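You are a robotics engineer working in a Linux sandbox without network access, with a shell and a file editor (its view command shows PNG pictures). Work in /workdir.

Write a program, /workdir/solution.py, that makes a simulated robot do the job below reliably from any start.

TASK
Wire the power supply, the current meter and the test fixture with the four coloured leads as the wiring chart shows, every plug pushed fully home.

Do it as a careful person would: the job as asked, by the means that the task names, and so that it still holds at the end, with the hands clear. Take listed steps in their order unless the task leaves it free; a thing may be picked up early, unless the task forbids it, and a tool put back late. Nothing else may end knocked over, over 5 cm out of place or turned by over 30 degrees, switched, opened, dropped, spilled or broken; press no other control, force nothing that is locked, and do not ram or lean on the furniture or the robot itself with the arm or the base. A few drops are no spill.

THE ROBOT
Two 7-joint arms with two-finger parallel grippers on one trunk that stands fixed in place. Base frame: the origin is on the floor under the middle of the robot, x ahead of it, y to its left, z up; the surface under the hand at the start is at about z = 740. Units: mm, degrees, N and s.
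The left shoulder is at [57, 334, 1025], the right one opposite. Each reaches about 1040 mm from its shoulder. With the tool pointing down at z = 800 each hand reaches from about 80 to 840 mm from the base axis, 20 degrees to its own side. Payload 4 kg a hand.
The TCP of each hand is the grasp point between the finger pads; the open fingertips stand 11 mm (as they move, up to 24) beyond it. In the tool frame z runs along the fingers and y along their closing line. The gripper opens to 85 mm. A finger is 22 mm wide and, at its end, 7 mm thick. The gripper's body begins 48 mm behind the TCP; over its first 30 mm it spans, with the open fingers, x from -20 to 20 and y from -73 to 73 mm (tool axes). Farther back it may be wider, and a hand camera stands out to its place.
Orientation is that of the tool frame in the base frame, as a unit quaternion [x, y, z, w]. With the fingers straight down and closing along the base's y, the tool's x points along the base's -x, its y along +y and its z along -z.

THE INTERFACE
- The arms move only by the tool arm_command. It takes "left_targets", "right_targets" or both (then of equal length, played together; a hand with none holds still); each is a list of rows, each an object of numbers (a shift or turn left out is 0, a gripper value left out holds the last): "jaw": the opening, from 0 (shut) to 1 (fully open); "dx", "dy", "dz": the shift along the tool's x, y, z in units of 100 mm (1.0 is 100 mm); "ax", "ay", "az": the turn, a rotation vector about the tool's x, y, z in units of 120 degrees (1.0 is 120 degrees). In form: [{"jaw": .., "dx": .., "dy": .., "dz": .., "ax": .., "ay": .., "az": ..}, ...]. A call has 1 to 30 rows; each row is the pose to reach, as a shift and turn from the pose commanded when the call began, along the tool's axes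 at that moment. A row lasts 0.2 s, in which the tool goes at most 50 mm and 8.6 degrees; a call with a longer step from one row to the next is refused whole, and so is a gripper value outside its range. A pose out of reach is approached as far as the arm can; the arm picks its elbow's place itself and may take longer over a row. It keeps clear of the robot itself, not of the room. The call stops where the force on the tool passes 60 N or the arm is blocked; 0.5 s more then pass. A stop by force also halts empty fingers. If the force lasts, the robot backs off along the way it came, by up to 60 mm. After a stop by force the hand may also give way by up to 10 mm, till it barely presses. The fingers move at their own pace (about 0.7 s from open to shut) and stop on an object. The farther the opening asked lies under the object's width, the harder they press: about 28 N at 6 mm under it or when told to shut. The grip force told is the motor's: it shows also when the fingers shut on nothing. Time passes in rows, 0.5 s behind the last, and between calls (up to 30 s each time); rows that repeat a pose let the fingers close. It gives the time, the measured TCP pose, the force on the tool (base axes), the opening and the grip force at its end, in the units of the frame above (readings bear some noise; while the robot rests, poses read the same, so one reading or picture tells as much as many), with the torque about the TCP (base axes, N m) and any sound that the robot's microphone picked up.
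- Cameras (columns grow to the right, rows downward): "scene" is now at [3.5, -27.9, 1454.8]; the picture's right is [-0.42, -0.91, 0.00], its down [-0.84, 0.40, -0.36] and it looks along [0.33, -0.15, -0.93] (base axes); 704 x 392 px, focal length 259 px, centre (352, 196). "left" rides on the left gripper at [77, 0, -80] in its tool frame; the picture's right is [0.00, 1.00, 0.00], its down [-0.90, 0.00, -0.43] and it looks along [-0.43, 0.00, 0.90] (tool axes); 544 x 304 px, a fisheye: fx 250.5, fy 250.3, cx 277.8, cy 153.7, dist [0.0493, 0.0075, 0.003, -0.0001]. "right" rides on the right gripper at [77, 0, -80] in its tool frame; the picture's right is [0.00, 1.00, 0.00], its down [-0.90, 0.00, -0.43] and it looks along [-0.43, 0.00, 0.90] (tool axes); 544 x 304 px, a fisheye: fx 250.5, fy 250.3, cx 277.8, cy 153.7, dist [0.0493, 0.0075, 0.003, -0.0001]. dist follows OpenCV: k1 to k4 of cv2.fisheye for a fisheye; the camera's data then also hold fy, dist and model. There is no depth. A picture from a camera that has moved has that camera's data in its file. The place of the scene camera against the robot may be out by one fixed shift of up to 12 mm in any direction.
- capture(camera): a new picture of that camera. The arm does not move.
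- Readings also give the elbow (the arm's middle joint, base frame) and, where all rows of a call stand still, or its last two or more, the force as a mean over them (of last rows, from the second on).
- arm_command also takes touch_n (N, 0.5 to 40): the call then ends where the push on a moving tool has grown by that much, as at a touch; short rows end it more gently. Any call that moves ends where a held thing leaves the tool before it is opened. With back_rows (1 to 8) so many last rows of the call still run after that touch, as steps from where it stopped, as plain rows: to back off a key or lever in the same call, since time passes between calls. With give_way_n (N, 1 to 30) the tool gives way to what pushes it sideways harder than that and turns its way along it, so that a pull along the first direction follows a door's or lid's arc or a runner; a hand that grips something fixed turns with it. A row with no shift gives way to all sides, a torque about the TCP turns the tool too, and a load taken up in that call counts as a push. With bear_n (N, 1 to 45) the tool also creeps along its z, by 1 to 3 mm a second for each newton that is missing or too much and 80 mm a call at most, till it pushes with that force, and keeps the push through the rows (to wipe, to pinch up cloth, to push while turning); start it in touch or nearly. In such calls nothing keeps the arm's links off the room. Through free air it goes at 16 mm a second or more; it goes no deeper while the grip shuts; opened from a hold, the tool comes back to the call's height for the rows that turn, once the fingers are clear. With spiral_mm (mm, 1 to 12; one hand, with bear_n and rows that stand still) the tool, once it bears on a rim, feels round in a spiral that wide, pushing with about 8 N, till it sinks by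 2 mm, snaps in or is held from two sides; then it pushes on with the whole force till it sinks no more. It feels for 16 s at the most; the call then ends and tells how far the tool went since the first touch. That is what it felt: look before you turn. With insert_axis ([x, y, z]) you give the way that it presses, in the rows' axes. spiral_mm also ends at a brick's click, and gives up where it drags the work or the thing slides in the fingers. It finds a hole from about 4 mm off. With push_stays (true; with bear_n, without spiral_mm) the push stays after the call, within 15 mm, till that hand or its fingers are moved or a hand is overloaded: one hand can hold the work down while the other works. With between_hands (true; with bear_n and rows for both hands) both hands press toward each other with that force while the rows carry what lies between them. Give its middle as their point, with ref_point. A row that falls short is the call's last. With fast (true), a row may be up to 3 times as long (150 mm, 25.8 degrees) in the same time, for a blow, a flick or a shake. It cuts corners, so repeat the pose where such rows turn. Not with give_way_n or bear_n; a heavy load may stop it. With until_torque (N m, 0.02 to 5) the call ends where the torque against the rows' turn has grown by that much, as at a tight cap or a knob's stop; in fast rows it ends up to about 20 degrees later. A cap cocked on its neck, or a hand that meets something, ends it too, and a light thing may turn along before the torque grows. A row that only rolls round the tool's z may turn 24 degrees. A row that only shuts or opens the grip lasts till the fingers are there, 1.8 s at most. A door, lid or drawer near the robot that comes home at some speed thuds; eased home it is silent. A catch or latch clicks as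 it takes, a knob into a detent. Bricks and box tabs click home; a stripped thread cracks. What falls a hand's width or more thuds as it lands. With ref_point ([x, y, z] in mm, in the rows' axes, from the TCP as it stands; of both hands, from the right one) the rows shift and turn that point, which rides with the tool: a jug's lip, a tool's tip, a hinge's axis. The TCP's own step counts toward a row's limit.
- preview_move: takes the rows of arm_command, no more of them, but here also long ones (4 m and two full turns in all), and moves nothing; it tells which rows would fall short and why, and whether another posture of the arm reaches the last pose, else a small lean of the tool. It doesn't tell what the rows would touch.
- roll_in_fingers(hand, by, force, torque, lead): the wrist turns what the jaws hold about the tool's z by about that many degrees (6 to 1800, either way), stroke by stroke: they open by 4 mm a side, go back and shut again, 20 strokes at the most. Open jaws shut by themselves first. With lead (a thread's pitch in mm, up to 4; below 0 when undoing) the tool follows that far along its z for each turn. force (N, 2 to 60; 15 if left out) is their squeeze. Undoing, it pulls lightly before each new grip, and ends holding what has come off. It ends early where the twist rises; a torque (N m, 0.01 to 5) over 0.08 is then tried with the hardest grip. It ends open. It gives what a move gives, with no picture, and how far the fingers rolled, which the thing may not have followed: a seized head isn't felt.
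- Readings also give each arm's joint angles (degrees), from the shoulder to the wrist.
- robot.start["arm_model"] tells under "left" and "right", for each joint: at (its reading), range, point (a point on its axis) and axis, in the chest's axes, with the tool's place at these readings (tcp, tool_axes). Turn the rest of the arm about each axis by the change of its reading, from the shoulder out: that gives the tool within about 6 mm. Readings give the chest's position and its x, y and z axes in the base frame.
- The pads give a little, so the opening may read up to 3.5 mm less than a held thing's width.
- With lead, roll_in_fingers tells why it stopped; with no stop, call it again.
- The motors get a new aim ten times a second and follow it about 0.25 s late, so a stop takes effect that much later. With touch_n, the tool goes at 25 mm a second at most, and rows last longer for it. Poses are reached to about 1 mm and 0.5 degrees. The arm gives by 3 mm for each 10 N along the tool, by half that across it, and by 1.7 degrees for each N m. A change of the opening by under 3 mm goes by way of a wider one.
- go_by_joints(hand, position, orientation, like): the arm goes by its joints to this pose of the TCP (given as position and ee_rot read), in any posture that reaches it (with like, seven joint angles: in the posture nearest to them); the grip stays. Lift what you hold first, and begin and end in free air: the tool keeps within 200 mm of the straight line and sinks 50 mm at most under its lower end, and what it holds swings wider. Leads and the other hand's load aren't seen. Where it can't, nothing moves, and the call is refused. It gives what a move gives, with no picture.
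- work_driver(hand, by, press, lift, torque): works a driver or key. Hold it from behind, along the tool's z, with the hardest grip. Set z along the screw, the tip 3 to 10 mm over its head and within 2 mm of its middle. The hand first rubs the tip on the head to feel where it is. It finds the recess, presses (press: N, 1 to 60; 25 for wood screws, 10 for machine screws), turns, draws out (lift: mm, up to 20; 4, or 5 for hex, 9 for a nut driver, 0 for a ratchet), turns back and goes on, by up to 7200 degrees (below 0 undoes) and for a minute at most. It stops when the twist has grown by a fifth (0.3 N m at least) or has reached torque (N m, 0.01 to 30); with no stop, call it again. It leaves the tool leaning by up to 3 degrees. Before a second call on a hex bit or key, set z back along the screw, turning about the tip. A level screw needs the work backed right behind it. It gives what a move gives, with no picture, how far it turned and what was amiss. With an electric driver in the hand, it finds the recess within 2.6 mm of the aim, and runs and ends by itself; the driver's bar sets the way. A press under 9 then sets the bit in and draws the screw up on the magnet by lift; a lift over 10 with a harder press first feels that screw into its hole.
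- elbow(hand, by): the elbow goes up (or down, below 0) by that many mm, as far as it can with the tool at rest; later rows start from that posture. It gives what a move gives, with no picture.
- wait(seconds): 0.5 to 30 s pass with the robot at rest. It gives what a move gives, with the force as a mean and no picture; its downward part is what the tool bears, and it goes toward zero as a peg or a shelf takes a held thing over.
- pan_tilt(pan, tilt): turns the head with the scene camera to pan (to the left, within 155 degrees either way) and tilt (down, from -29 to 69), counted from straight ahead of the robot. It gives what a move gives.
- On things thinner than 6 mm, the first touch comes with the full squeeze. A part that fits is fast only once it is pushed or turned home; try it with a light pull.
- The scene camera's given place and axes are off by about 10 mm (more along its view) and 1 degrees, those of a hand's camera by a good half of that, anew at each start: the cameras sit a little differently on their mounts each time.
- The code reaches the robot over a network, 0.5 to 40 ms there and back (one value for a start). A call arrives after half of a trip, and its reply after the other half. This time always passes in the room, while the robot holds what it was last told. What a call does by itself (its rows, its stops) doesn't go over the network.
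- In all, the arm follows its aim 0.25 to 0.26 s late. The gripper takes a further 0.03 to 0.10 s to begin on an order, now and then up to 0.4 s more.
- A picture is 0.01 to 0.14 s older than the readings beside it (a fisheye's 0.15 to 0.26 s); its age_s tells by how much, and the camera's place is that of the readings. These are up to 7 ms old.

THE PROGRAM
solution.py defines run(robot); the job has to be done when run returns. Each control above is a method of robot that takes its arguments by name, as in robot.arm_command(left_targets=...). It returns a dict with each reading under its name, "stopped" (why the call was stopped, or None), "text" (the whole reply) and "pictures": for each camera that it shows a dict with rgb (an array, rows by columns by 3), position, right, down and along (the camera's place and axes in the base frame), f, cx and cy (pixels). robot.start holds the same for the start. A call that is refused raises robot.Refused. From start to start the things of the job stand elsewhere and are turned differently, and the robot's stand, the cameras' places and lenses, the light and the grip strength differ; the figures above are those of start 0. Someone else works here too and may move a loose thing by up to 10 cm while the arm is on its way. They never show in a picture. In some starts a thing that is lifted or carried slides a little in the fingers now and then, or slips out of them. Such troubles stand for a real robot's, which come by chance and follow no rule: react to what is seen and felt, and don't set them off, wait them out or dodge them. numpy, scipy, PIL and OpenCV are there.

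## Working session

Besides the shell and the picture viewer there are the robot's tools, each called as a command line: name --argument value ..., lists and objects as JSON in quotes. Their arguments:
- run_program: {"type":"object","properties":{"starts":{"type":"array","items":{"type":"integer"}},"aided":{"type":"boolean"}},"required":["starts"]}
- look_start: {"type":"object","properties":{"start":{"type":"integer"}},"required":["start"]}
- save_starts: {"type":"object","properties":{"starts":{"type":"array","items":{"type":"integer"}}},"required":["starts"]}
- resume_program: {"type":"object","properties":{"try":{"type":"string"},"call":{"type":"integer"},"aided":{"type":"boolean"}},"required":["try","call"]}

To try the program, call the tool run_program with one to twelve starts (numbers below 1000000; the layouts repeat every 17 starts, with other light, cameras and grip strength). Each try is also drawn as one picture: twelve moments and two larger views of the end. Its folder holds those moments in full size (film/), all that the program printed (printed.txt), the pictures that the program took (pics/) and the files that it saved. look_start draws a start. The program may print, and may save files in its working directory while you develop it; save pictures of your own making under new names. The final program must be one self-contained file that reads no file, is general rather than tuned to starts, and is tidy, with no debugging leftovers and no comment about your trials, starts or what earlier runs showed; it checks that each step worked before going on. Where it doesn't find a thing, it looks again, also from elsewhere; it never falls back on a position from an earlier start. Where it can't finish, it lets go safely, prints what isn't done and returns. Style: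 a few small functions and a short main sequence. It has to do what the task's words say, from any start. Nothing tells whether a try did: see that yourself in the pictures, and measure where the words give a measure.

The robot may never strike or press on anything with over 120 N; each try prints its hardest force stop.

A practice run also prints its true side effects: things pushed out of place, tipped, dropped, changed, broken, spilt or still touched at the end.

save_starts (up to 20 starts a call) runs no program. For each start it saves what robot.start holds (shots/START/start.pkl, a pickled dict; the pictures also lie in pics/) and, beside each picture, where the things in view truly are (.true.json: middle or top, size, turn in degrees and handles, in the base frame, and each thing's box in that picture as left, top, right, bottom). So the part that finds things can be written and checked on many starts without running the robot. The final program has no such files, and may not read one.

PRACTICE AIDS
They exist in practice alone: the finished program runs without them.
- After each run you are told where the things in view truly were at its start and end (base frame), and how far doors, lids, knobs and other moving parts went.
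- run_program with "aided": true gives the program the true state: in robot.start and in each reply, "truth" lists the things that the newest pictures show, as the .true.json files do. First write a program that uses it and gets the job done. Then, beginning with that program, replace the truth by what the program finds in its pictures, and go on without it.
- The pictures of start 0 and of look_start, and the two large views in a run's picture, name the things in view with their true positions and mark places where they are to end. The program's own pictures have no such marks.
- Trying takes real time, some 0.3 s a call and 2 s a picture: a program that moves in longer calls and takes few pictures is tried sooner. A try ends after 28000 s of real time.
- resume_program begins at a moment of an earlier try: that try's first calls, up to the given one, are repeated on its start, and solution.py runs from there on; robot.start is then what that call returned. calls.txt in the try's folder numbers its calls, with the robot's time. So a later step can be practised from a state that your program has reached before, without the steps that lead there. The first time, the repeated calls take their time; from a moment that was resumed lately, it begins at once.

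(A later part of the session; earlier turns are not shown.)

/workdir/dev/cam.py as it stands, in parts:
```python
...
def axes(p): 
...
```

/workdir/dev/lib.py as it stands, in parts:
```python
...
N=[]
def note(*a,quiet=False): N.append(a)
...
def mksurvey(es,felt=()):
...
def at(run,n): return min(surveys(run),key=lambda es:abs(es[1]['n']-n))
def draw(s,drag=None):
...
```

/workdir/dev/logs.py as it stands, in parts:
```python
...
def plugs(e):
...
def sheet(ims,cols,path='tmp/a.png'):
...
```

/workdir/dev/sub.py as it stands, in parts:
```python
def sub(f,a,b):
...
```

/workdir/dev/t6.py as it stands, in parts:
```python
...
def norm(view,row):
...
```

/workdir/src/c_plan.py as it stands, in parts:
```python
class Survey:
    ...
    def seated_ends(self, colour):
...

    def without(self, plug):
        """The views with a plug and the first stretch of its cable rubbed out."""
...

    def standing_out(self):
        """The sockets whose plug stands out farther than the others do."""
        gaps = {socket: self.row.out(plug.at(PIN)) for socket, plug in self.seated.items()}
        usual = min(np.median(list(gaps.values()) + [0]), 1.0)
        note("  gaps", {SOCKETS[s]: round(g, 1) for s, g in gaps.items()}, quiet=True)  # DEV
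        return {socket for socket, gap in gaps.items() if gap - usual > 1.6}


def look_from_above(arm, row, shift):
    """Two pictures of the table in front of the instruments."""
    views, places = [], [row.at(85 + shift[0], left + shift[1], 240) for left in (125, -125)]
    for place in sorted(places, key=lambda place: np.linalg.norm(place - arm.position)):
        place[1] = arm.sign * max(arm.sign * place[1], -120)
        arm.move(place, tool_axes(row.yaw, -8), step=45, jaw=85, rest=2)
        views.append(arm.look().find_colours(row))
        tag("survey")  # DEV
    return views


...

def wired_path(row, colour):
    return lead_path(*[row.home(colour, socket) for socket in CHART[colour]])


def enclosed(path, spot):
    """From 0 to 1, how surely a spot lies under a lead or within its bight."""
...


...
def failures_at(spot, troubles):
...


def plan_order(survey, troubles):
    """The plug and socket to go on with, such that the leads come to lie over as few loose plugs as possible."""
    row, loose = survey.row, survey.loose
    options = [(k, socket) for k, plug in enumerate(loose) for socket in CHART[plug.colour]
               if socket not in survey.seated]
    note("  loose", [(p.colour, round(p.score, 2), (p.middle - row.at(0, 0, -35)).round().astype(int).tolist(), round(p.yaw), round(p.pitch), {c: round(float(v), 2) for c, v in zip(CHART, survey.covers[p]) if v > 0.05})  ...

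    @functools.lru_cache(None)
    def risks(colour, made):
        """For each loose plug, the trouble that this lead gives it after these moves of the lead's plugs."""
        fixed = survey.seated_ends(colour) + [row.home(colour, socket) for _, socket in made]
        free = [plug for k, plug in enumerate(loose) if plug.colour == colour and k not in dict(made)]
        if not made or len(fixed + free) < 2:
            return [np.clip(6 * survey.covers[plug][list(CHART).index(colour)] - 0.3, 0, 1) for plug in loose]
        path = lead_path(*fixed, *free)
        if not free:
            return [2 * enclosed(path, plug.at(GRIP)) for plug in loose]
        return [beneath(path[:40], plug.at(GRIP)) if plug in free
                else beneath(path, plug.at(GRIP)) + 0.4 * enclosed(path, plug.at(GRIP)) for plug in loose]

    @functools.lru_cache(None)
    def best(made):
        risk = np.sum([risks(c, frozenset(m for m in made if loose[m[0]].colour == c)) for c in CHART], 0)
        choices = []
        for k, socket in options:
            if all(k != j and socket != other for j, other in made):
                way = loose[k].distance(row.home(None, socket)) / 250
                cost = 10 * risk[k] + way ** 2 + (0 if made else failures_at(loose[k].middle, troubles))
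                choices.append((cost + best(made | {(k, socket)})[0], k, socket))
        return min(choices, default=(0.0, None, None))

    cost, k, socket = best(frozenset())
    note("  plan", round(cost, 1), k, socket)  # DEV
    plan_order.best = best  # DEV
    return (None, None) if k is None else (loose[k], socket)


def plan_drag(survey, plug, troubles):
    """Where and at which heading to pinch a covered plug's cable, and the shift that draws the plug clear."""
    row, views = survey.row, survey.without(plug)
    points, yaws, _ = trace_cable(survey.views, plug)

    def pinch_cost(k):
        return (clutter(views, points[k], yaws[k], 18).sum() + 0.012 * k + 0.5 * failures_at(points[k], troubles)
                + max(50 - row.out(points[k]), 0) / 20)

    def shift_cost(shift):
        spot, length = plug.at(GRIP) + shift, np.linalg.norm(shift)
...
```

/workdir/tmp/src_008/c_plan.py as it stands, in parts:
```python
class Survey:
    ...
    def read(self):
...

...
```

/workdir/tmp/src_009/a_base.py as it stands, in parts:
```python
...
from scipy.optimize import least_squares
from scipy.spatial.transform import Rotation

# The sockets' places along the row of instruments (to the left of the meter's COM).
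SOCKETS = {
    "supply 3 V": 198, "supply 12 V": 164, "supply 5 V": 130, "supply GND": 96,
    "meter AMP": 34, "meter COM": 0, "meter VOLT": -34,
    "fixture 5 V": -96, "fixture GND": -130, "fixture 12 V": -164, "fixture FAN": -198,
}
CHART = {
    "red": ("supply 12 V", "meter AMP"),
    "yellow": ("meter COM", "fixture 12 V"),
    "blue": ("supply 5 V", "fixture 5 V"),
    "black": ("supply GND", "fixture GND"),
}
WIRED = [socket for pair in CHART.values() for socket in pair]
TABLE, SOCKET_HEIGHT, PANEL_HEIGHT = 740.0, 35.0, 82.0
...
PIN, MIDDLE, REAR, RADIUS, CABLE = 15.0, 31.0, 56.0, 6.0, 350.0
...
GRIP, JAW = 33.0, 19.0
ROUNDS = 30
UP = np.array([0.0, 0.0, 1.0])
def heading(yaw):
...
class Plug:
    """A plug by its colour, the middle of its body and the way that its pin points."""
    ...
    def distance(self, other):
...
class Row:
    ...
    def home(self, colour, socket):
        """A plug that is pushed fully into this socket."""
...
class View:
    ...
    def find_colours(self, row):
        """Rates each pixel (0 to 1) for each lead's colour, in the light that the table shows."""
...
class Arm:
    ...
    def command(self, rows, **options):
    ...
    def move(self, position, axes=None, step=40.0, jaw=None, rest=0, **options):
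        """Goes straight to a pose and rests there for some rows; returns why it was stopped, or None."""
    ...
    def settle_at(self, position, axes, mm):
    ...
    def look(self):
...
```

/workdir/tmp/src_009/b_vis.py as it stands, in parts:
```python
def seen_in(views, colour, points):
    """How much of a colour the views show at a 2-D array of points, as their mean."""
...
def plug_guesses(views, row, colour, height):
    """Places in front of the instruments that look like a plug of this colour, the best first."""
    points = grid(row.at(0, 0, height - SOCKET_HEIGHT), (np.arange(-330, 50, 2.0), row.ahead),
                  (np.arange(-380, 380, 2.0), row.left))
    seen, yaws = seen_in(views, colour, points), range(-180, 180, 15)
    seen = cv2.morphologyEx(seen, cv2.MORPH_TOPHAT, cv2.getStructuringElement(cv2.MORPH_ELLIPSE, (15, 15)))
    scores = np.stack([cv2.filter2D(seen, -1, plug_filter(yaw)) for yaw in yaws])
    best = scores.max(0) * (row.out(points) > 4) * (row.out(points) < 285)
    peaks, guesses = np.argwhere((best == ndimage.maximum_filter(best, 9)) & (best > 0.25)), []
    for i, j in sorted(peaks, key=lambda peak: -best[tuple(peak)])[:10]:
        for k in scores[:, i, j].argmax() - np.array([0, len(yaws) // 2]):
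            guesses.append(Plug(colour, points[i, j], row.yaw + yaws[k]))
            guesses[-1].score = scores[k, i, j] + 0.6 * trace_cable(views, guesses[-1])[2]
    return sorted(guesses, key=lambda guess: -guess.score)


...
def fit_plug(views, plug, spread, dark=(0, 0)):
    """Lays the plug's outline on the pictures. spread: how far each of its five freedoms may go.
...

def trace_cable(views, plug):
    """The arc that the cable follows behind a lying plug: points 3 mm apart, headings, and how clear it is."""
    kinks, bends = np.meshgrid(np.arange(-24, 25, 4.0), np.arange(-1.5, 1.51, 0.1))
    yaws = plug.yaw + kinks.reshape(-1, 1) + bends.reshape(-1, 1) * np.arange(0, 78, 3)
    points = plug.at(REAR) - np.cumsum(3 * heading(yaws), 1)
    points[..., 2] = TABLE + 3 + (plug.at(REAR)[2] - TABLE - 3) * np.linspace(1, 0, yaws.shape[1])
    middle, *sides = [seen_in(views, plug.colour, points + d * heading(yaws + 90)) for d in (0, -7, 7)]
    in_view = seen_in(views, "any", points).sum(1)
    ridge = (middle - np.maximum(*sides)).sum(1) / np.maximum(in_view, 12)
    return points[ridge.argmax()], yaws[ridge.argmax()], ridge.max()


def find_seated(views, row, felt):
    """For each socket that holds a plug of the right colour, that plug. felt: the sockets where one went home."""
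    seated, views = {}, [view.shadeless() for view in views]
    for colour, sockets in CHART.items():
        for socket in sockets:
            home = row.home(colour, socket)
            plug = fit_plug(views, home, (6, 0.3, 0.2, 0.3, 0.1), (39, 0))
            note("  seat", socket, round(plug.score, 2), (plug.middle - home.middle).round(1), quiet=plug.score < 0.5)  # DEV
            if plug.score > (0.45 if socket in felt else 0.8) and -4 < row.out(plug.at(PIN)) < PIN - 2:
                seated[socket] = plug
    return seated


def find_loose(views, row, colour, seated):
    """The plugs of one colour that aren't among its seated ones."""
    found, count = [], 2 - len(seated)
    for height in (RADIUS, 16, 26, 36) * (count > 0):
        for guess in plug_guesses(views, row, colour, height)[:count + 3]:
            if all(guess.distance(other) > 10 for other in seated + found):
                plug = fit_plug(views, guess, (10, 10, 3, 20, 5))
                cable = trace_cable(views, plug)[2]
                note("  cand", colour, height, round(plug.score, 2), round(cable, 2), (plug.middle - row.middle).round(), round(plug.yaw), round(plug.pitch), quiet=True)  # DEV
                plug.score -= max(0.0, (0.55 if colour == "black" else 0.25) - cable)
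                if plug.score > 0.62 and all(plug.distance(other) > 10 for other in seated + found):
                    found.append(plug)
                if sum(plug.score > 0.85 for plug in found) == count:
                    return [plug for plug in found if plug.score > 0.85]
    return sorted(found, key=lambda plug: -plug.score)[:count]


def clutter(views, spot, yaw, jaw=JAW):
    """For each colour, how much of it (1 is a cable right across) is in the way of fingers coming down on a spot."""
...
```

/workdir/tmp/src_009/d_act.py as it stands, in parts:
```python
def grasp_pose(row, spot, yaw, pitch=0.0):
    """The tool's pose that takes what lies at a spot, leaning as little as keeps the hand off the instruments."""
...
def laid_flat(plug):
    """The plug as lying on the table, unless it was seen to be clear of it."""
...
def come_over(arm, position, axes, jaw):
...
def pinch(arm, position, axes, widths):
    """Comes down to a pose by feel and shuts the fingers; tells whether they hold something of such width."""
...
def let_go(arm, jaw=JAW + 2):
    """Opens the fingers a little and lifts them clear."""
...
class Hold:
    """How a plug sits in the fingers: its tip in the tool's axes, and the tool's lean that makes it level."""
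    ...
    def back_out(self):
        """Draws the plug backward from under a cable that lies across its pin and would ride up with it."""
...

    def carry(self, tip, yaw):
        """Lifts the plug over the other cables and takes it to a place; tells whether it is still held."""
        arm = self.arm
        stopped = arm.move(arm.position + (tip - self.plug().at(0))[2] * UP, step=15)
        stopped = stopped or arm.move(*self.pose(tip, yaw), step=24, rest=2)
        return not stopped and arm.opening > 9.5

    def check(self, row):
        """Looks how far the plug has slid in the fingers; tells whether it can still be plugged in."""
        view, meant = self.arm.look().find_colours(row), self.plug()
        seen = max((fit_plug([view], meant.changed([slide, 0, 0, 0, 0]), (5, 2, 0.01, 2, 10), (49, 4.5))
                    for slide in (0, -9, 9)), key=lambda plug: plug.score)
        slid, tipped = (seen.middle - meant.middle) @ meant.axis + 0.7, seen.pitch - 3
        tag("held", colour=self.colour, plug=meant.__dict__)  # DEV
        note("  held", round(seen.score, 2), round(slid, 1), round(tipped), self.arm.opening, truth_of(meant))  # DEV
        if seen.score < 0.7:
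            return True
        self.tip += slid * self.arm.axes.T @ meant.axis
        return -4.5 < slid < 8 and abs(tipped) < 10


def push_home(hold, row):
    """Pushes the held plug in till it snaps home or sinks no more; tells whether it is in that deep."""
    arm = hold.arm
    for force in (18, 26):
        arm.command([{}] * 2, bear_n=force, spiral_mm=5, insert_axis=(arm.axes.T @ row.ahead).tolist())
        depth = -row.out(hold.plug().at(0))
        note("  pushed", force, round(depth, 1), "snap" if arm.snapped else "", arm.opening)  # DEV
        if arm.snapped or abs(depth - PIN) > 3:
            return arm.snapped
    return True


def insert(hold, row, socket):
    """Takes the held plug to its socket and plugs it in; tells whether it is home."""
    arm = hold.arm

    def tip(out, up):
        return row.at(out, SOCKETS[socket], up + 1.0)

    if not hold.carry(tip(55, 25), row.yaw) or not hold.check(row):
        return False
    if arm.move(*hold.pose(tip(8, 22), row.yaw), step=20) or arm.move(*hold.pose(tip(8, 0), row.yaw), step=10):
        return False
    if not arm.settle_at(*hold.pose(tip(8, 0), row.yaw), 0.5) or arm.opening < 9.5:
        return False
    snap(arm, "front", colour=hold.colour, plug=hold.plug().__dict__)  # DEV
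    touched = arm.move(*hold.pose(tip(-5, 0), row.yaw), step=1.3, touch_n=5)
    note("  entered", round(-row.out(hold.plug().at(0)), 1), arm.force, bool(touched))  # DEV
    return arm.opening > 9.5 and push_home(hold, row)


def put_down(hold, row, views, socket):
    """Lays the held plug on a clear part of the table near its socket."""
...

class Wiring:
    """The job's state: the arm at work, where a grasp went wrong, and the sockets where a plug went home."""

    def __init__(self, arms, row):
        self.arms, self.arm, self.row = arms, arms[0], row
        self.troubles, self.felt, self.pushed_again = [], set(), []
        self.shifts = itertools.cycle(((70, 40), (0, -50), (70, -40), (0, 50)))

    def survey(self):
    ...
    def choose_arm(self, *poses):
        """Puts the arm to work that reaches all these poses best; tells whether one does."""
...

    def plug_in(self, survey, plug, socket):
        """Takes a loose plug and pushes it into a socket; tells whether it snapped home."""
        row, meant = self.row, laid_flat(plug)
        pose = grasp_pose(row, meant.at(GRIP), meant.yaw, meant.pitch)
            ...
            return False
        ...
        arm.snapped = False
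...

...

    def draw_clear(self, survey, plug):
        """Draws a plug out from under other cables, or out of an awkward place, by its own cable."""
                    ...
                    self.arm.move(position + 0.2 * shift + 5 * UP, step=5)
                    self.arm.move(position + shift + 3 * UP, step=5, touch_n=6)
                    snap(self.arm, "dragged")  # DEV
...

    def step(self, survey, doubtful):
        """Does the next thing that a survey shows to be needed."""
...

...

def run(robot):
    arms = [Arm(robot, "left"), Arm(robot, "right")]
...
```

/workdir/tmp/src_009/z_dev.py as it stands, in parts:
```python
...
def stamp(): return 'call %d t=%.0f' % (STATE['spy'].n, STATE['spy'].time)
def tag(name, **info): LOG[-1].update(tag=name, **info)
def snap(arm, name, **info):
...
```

```bash
cd /workdir && python3 - <<'E'
exec(open('dev/sub.py').read())
# --- cable tracing
s=open('src/b_vis.py').read(); i=s.index('def trace_cable'); j=s.index('def find_seated')
s=s[:i]+'''def trace_arc(views, colour, start, yaw):
    """The arc that a cable follows back from a point: points 3 mm apart, their headings, and how clear it is."""
    kinks, bends = np.meshgrid(np.arange(-24, 25, 4.0), np.arange(-1.5, 1.51, 0.1))
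    yaws = yaw + kinks.reshape(-1, 1) + bends.reshape(-1, 1) * np.arange(0, 78, 3)
    points = start - np.cumsum(3 * heading(yaws), 1)
    points[..., 2] = np.linspace(start[2], TABLE + 3, yaws.shape[1])
    middle, *sides = [seen_in(views, colour, points + d * heading(yaws + 90)) for d in (0, -7, 7)]
    in_view = seen_in(views, "any", points).sum(1)
    ridge = (middle - np.maximum(*sides)).sum(1) / np.maximum(in_view, 12)
    return points[ridge.argmax()], yaws[ridge.argmax()], ridge.max()


def cable_behind(views, plug):
    """How clearly a cable runs on from a lying plug's rear."""
    return trace_arc(views, plug.colour, plug.at(REAR), plug.yaw)[2]


def trace_cable(views, plug):
    """Points and headings along the first stretch of a lying plug's cable."""
    points, yaws, _ = trace_arc(views, plug.colour, plug.at(REAR), plug.yaw)
    more, their_yaws, clear = trace_arc(views, plug.colour, points[-1], yaws[-1])
    return (np.vstack([points, more]), np.r_[yaws, their_yaws]) if clear > 0.3 else (points, yaws)


'''+s[j:]
s=s.replace('0.6 * trace_cable(views, guesses[-1])[2]','0.6 * cable_behind(views, guesses[-1])').replace('cable = trace_cable(views, plug)[2]','cable = cable_behind(views, plug)')
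open('src/b_vis.py','w').write(s)
sub('a','from scipy.spatial.transform import Rotation\n','from scipy.spatial.transform import Rotation\nfrom scipy.stats import siegelslopes\n')
# --- survey
s=open('src/c_plan.py').read(); i=s.index('    def standing_out'); j=s.index('def look_from_above')
s=s[:i]+'''    def buried(self, spot):
        """How many of the leads that are wired at both ends lie over or round a spot."""
        return sum(enclosed(wired_path(self.row, colour), spot) for colour in CHART
                   if len(self.seated_ends(colour)) == 2)

    def gaps(self):
        """How far each seated plug stands out from the line that the others form."""
        left = np.array([SOCKETS[socket] for socket in self.seated])
        out = np.array([self.row.out(plug.at(PIN)) for plug in self.seated.values()])
        slope, usual = siegelslopes(out, left) if len(out) > 4 else (0.0, 1.0)
        note("  gaps", dict(zip(left, out.round(1))), quiet=True)  # DEV
        return dict(zip(self.seated, out - slope * left - min(usual, 1.0)))


'''+s[j:]
i=s.index('    @functools.lru_cache(None)\n    def best')
s=s[:i]+'''    @functools.lru_cache(None)
    def best(made):
        risk = np.sum([risks(c, frozenset(m for m in made if loose[m[0]].colour == c)) for c in CHART], 0)
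        choices = []
        for k, socket in options:
            if all(k != j and socket != other for j, other in made):
                way = loose[k].distance(row.home(None, socket)) / 250
                cost = 10 * risk[k] + way ** 2 + (0 if made else failures_at(loose[k].middle, troubles))
                later, moves = best(made | {(k, socket)})
                choices.append((cost + later, [(loose[k], socket, risk[k])] + moves))
        return min(choices, key=lambda choice: choice[0], default=(0.0, []))

    note("  plan", round(best(frozenset())[0], 1), *[f"{p.colour[:3]}>{SOCKETS[s]}:{r:.1f}" for p, s, r in best(frozenset())[1]])  # DEV
    return best(frozenset())[1]


def free_place(survey, plug):
    """Where to lay a plug so that it is clear of other things and no wired lead will lie over it."""
    row, views = survey.row, survey.without(plug)
    ends = [end for end in survey.loose + list(survey.seated.values()) if end.colour == plug.colour]

    def cost(place):
        spot = place.at(GRIP)
        return (2 * sum(enclosed(wired_path(row, colour), spot) for colour in CHART) + place.distance(plug) / 300
                + clutter(views, spot, place.yaw, 40).sum() + 0.5 * clutter(views, place.at(6), place.yaw).sum()
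                + sum(max(place.distance(end) - 230, 0) / 60 for end in ends))

    return min((Plug(plug.colour, row.at(out, left, RADIUS - SOCKET_HEIGHT), row.yaw + left / 12)
                for out in range(80, 231, 30) for left in range(-250, 231, 20)), key=cost)


def plan_drag(survey, plug, troubles):
    """Where and at which heading to pinch a covered plug's cable, and the shift that draws the plug clear."""
    row, views = survey.row, survey.without(plug)
    points, yaws = trace_cable(survey.views, plug)

    def pinch_cost(k):
        return (clutter(views, points[k], yaws[k], 18).sum() + survey.buried(points[k]) + 0.012 * k
                + 0.5 * failures_at(points[k], troubles) + max(50 - row.out(points[k]), 0) / 20)

    def shift_cost(shift):
        pull = -shift @ heading(yaws[k])
        aside = shift + pull * heading(yaws[k])
        spot = plug.at(GRIP + pull) + aside * np.exp(-k / 15)
        astray = max(55 - row.out(spot), row.out(spot) - 230, row.out(points[k] + shift) - 295,
                     abs((spot - row.middle) @ row.left) - 235, abs((points[k] + shift - row.middle) @ row.left) - 245)
        return (clutter(views, spot, plug.yaw).sum() + 0.4 * clutter(views, spot, plug.yaw, 45).sum()
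                + 0.3 * sum(clutter(views, points[k] + part * shift, yaws[k], 4).sum() for part in (0.4, 0.7, 1))
                + failures_at(spot, troubles) + max(astray, 0) / 20 + survey.buried(spot)
                + np.linalg.norm(aside) / 200 - survey.buried(plug.middle) * pull / 100)

    k = min(range(4, len(points) - 2, 2), key=pinch_cost)
    shift = min((length * heading(yaws[k] + 180 + angle) for length in (45, 70, 95)
                 for angle in range(-80, 81, 20)), key=shift_cost)
    note("  drag", k, round(pinch_cost(k), 2), shift.round(), round(shift_cost(shift), 2))  # DEV
    return points[k], yaws[k], shift
'''
s=s.replace('def wired_path','@functools.lru_cache(None)\ndef wired_path')
s=s.replace('''    """The plug and socket to go on with, such that the leads come to lie over as few loose plugs as possible."""''','''    """The moves (plug, socket, its risk of being covered by then) in the order that covers the fewest plugs."""''')
open('src/c_plan.py','w').write(s)
# --- actions
s=open('src/d_act.py').read(); i=s.index('    def carry(self'); j=s.index('    def check(self')
s=s[:i]+'''    def carry(self, tip, yaw):
        """Lifts the plug over the other cables and takes it over a place; tells whether it got there.

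        It stops if the lead is caught."""
        arm, tip = self.arm, tip * [1, 1, 0] + (TABLE + 61) * UP
        stopped = arm.move(arm.position + (tip - self.plug().at(0))[2] * UP, step=15, touch_n=4)
        stopped = stopped or arm.move(*self.pose(tip, yaw), step=24, rest=2, touch_n=4)
        if stopped: note("  caught", arm.force, arm.opening)  # DEV
        return not stopped and arm.opening > 9.5

    def lay_down(self, row, place):
        """Lays the plug, if it is still held, at a place on the table; or as near to it as its lead allows."""
        if self.arm.opening > 3:
            self.arm.move(self.arm.position - max(25 - row.out(self.plug().at(0)), 0) * row.ahead, step=5)
            self.carry(place.at(0), place.yaw)
            self.arm.move(self.arm.position + (TABLE + RADIUS + 1 - self.plug().middle[2]) * UP, step=4, touch_n=3.5)
            note("  laid", (self.plug().middle - row.at(0, 0, -35)).round())  # DEV

'''+s[j:]
i=s.index('def push_home'); j=s.index('class Wiring')
s=s[:i]+'''def push_home(hold, row):
    """Pushes the held plug in till it snaps home or sinks no more; tells whether it is in that deep."""
    arm, depth = hold.arm, -np.inf
    for force in (18, 26, 26):
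        arm.command([{}] * 2, bear_n=force, spiral_mm=5, insert_axis=(arm.axes.T @ row.ahead).tolist())
        before, depth = depth, -row.out(hold.plug().at(0))
        note("  pushed", force, round(depth, 1), "snap" if arm.snapped else "", arm.opening)  # DEV
        if arm.snapped or depth - before < 0.7 or not 6 < depth < PIN + 4:
            break
    return arm.snapped or abs(depth - PIN) < 3


def insert(hold, row, socket):
    """Takes the held plug to its socket and plugs it in; tells whether it is in."""
    arm = hold.arm

    def pose(out, up):
        return hold.pose(row.at(out, SOCKETS[socket], up + 1.0), row.yaw)

    if not hold.carry(row.at(55, SOCKETS[socket]), row.yaw) or not hold.check(row):
        return False
    if arm.move(*pose(8, 22), step=20, touch_n=4) or arm.move(*pose(8, 0), step=10, touch_n=4):
        return False
    if not arm.settle_at(*pose(8, 0), 0.5) or arm.opening < 9.5:
        return False
    snap(arm, "front", colour=hold.colour, plug=hold.plug().__dict__)  # DEV
    arm.move(*pose(-5, 0), step=1.3, touch_n=5)
    note("  entered", round(-row.out(hold.plug().at(0)), 1), arm.force)  # DEV
    return arm.opening > 9.5 and push_home(hold, row)


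'''+s[j:]
i=s.index('    def plug_in(self'); j=s.index('    def draw_clear')
s=s[:i]+'''    def pick_up(self, survey, plug, goal):
        """Takes a loose plug with a hand that also reaches its goal; returns the hold, or None."""
        row, meant = self.row, laid_flat(plug)
        pose = grasp_pose(row, meant.at(GRIP), meant.yaw, meant.pitch)
        if not self.choose_arm(pose, grasp_pose(row, goal.at(GRIP), goal.yaw)):
            return None
        come_over(self.arm, *pose, JAW)
        seen = fit_plug([self.arm.look().find_colours(row)], meant, (8, 8, 0.01, 10, 0.01))
        tag("hover", colour=plug.colour, plug=seen.__dict__)  # DEV
        note("  hover", round(seen.score, 2), (seen.middle - meant.middle).round(1), round(seen.yaw - meant.yaw))  # DEV
        if seen.score < 0.65 or seen.distance(meant) > 10:
            return None
        if not pinch(self.arm, *grasp_pose(row, seen.at(GRIP), seen.yaw, seen.pitch), (10, 14.5)):
            return None
        hold = Hold(self.arm, seen)
        if clutter(survey.without(plug), plug.at(6), plug.yaw, 0).sum() > 0.1:
            hold.back_out()
        return hold

    def plug_in(self, survey, plug, socket):
        """Plugs a loose plug into a socket, or else lays it back; tells whether it snapped home."""
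        hold = self.pick_up(survey, plug, self.row.home(plug.colour, socket))
        self.arm.snapped = False
        if hold:
            place = hold.plug()
            if not insert(hold, self.row, socket):
                snap(self.arm, "failed", colour=plug.colour)  # DEV
                hold.lay_down(self.row, place)
        let_go(self.arm)
        return self.arm.snapped

    def lay_aside(self, survey, plug):
        """Moves a plug away from where other leads are going to lie."""
        place = free_place(survey, plug)
        hold = self.pick_up(survey, plug, place)
        if hold:
            hold.lay_down(self.row, place)
        let_go(self.arm)
        self.laid_aside += 1

    def push_again(self, survey, socket):
        """Pushes a plug that stands in its socket; tells whether it is home. A stuck one is plugged in anew."""
        row, plug = self.row, survey.seated[socket]
        stuck = socket in self.pushed_again and survey.gaps()[socket] > 2.2
        pose, done = grasp_pose(row, plug.at(GRIP + 1), row.yaw), False
        self.pushed_again.append(socket)
        self.choose_arm(pose)
        come_over(self.arm, *pose, JAW)
        if pinch(self.arm, *pose, (10, 14.5)):
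            hold, self.arm.snapped = Hold(self.arm, plug), False
            if stuck:
                self.arm.move(self.arm.position - 45 * row.ahead, step=5)
            done = insert(hold, row, socket) if stuck else push_home(hold, row)
            if stuck and not done:
                hold.lay_down(row, free_place(survey, plug))
        let_go(self.arm)
        return done

'''+s[j:]
i=s.index('    def step(self'); j=s.index('def run(robot)')
s=s[:i]+'''    def move_next(self, survey, moves):
        """Makes the first of the planned moves, after clearing what would be in the way of the plan."""
        def covered(plug):
            return survey.covers[plug].sum() > 0.15 or survey.buried(plug.at(GRIP)) > 0.8

        plug, socket, _ = moves[0]
        threatened = [other for other, _, risk in moves[1:] if risk > 0.7 and not covered(other)]
        if threatened and self.laid_aside < 4:
            note("ASIDE", threatened[0].colour, (threatened[0].middle - self.row.middle).round())  # DEV
            return self.lay_aside(survey, threatened[0])
        note("TAKE", plug.colour, (plug.middle - self.row.middle).round(), round(plug.yaw), socket)  # DEV
        self.felt.discard(socket)
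        if covered(plug) != (failures_at(plug.middle, self.troubles) % 3 == 2):
            self.draw_clear(survey, plug)
        elif self.plug_in(survey, plug, socket):
            return self.felt.add(socket)
        note("  FAILED")  # DEV
        self.troubles.append(plug.middle)

    def step(self, survey, doubtful):
        """Does the next thing that a survey shows to be needed."""
        moves = plan_order(survey, self.troubles)
        socket = min(doubtful, key=self.pushed_again.count, default=None)
        if moves:
            self.move_next(survey, moves)
        elif socket and self.pushed_again.count(socket) < 5 and self.push_again(survey, socket):
            self.felt.add(socket)

    def finish(self):
        """Looks and acts in turn; returns the sockets that aren't done at the last look."""
        for rounds_left in range(ROUNDS, -1, -1):
            survey = self.survey()
            doubtful = [socket for socket, gap in survey.gaps().items()
                        if socket not in self.felt or gap > (0.9 if self.pushed_again.count(socket) < 2 else 2.2)]
            missing = doubtful + [socket for socket in WIRED if socket not in survey.seated]
            note("SURVEY", len(survey.seated), doubtful, stamp())  # DEV
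            if not missing or not rounds_left:
                return missing
            try:
                self.step(survey, doubtful)
            except self.arm.robot.Refused:
                note("REFUSED STEP")  # DEV
                let_go(self.arm)


'''+s[j:]
s=s.replace('self.troubles, self.felt, self.pushed_again = [], set(), []','self.troubles, self.felt, self.pushed_again, self.laid_aside = [], set(), [], 0')
s=s.replace('step=5, touch_n=6)','step=5, touch_n=4)')
open('src/d_act.py','w').write(s)
E
cat > dev/t20.py <<'E'
exec(open('dev/lib.py').read())
ims=[]
for a in sys.argv[1:]:
    run,n=a.split(':'); s=mksurvey(at(run,int(n))); t=time.time(); M=plan_order(s,[]); print(a,N[-1][1:],'%.1fs'%(time.time()-t))
    cov=lambda p:s.covers[p].sum()>.15 or s.buried(p.at(GRIP))>.8
    T=[p for p,_,r in M[1:] if r>.7 and not cov(p)]; row=s.row
    px=lambda p:(int(round((380-(p-row.middle)@row.left)/1.4)),int(round((30+row.out(p))/1.4)))
    if T:
        t=time.time(); q=free_place(s,T[0]); im=draw(s); cv2.arrowedLine(im,px(T[0].middle),px(q.middle),(0,255,0),1); print(' free %.1fs'%(time.time()-t))
    elif cov(M[0][0]): im=draw(s,(M[0][0],plan_drag(s,M[0][0],[]))); print(N[-1])
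    else: im=draw(s)
    for c in CHART:
        if len(s.seated_ends(c))==2: cv2.polylines(im,[np.int32([px(np.r_[p,0]) for p in wired_path(row,c)])],False,(255,255,255),1)
    ims.append(im[:,40:-40])
sheet(ims,3)
E
python3 dev/t20.py 009_start34:31 009_start35:31 006_start8:31 009_start36:31 009_start37:316 009_start30:254 009_start36:223 009_start38:246 009_start20:199 2>&1 | grep -v Warn
```

```text
009_start34:31 (23.0, 'yel>-164:0.0', 'blu>130:0.0', 'red>164:0.1', 'red>34:0.0', 'bla>96:0.0', 'bla>-130:0.0', 'yel>0:1.8', 'blu>-96:0.1') 1.1s
 free 1.4s
009_start35:31 (25.9, 'yel>-164:0.0', 'bla>-130:0.0', 'red>34:0.0', 'blu>-96:0.1', 'red>164:0.0', 'blu>130:2.0', 'bla>96:0.0', 'yel>0:0.0') 1.3s
 free 1.3s
006_start8:31 (27.6, 'yel>-164:0.0', 'bla>-130:0.0', 'blu>130:0.0', 'red>164:0.0', 'red>34:0.0', 'bla>96:0.3', 'yel>0:2.0', 'blu>-96:0.0') 1.3s
 free 1.6s
009_start36:31 (11.9, 'bla>-130:0.0', 'blu>130:0.0', 'red>164:0.2', 'red>34:0.0', 'bla>96:0.0', 'yel>0:0.5', 'yel>-164:0.0', 'blu>-96:0.0') 1.6s
009_start37:316 (10.6, 'blu>-96:1.0') 0.0s
('  drag', 36, 1.34, array([-93.,  20.,   0.]), 2.99)
009_start30:254 (10.7, 'blu>-96:1.0') 0.0s
('  drag', 34, 1.29, array([-59.,  38.,   0.]), 1.38)
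009_start36:223 (10.7, 'blu>-96:1.0') 0.0s
('  drag', 36, 1.27, array([-56.,  42.,   0.]), 1.62)
009_start38:246 (10.5, 'yel>0:1.0') 0.0s
('  drag', 14, 0.23, array([-94.,  10.,   0.]), -0.21)
009_start20:199 (1.4, 'bla>96:0.0', 'yel>0:0.0') 0.0s
('  drag', 12, 0.18, array([-77., -55.,   0.]), -0.95)
```

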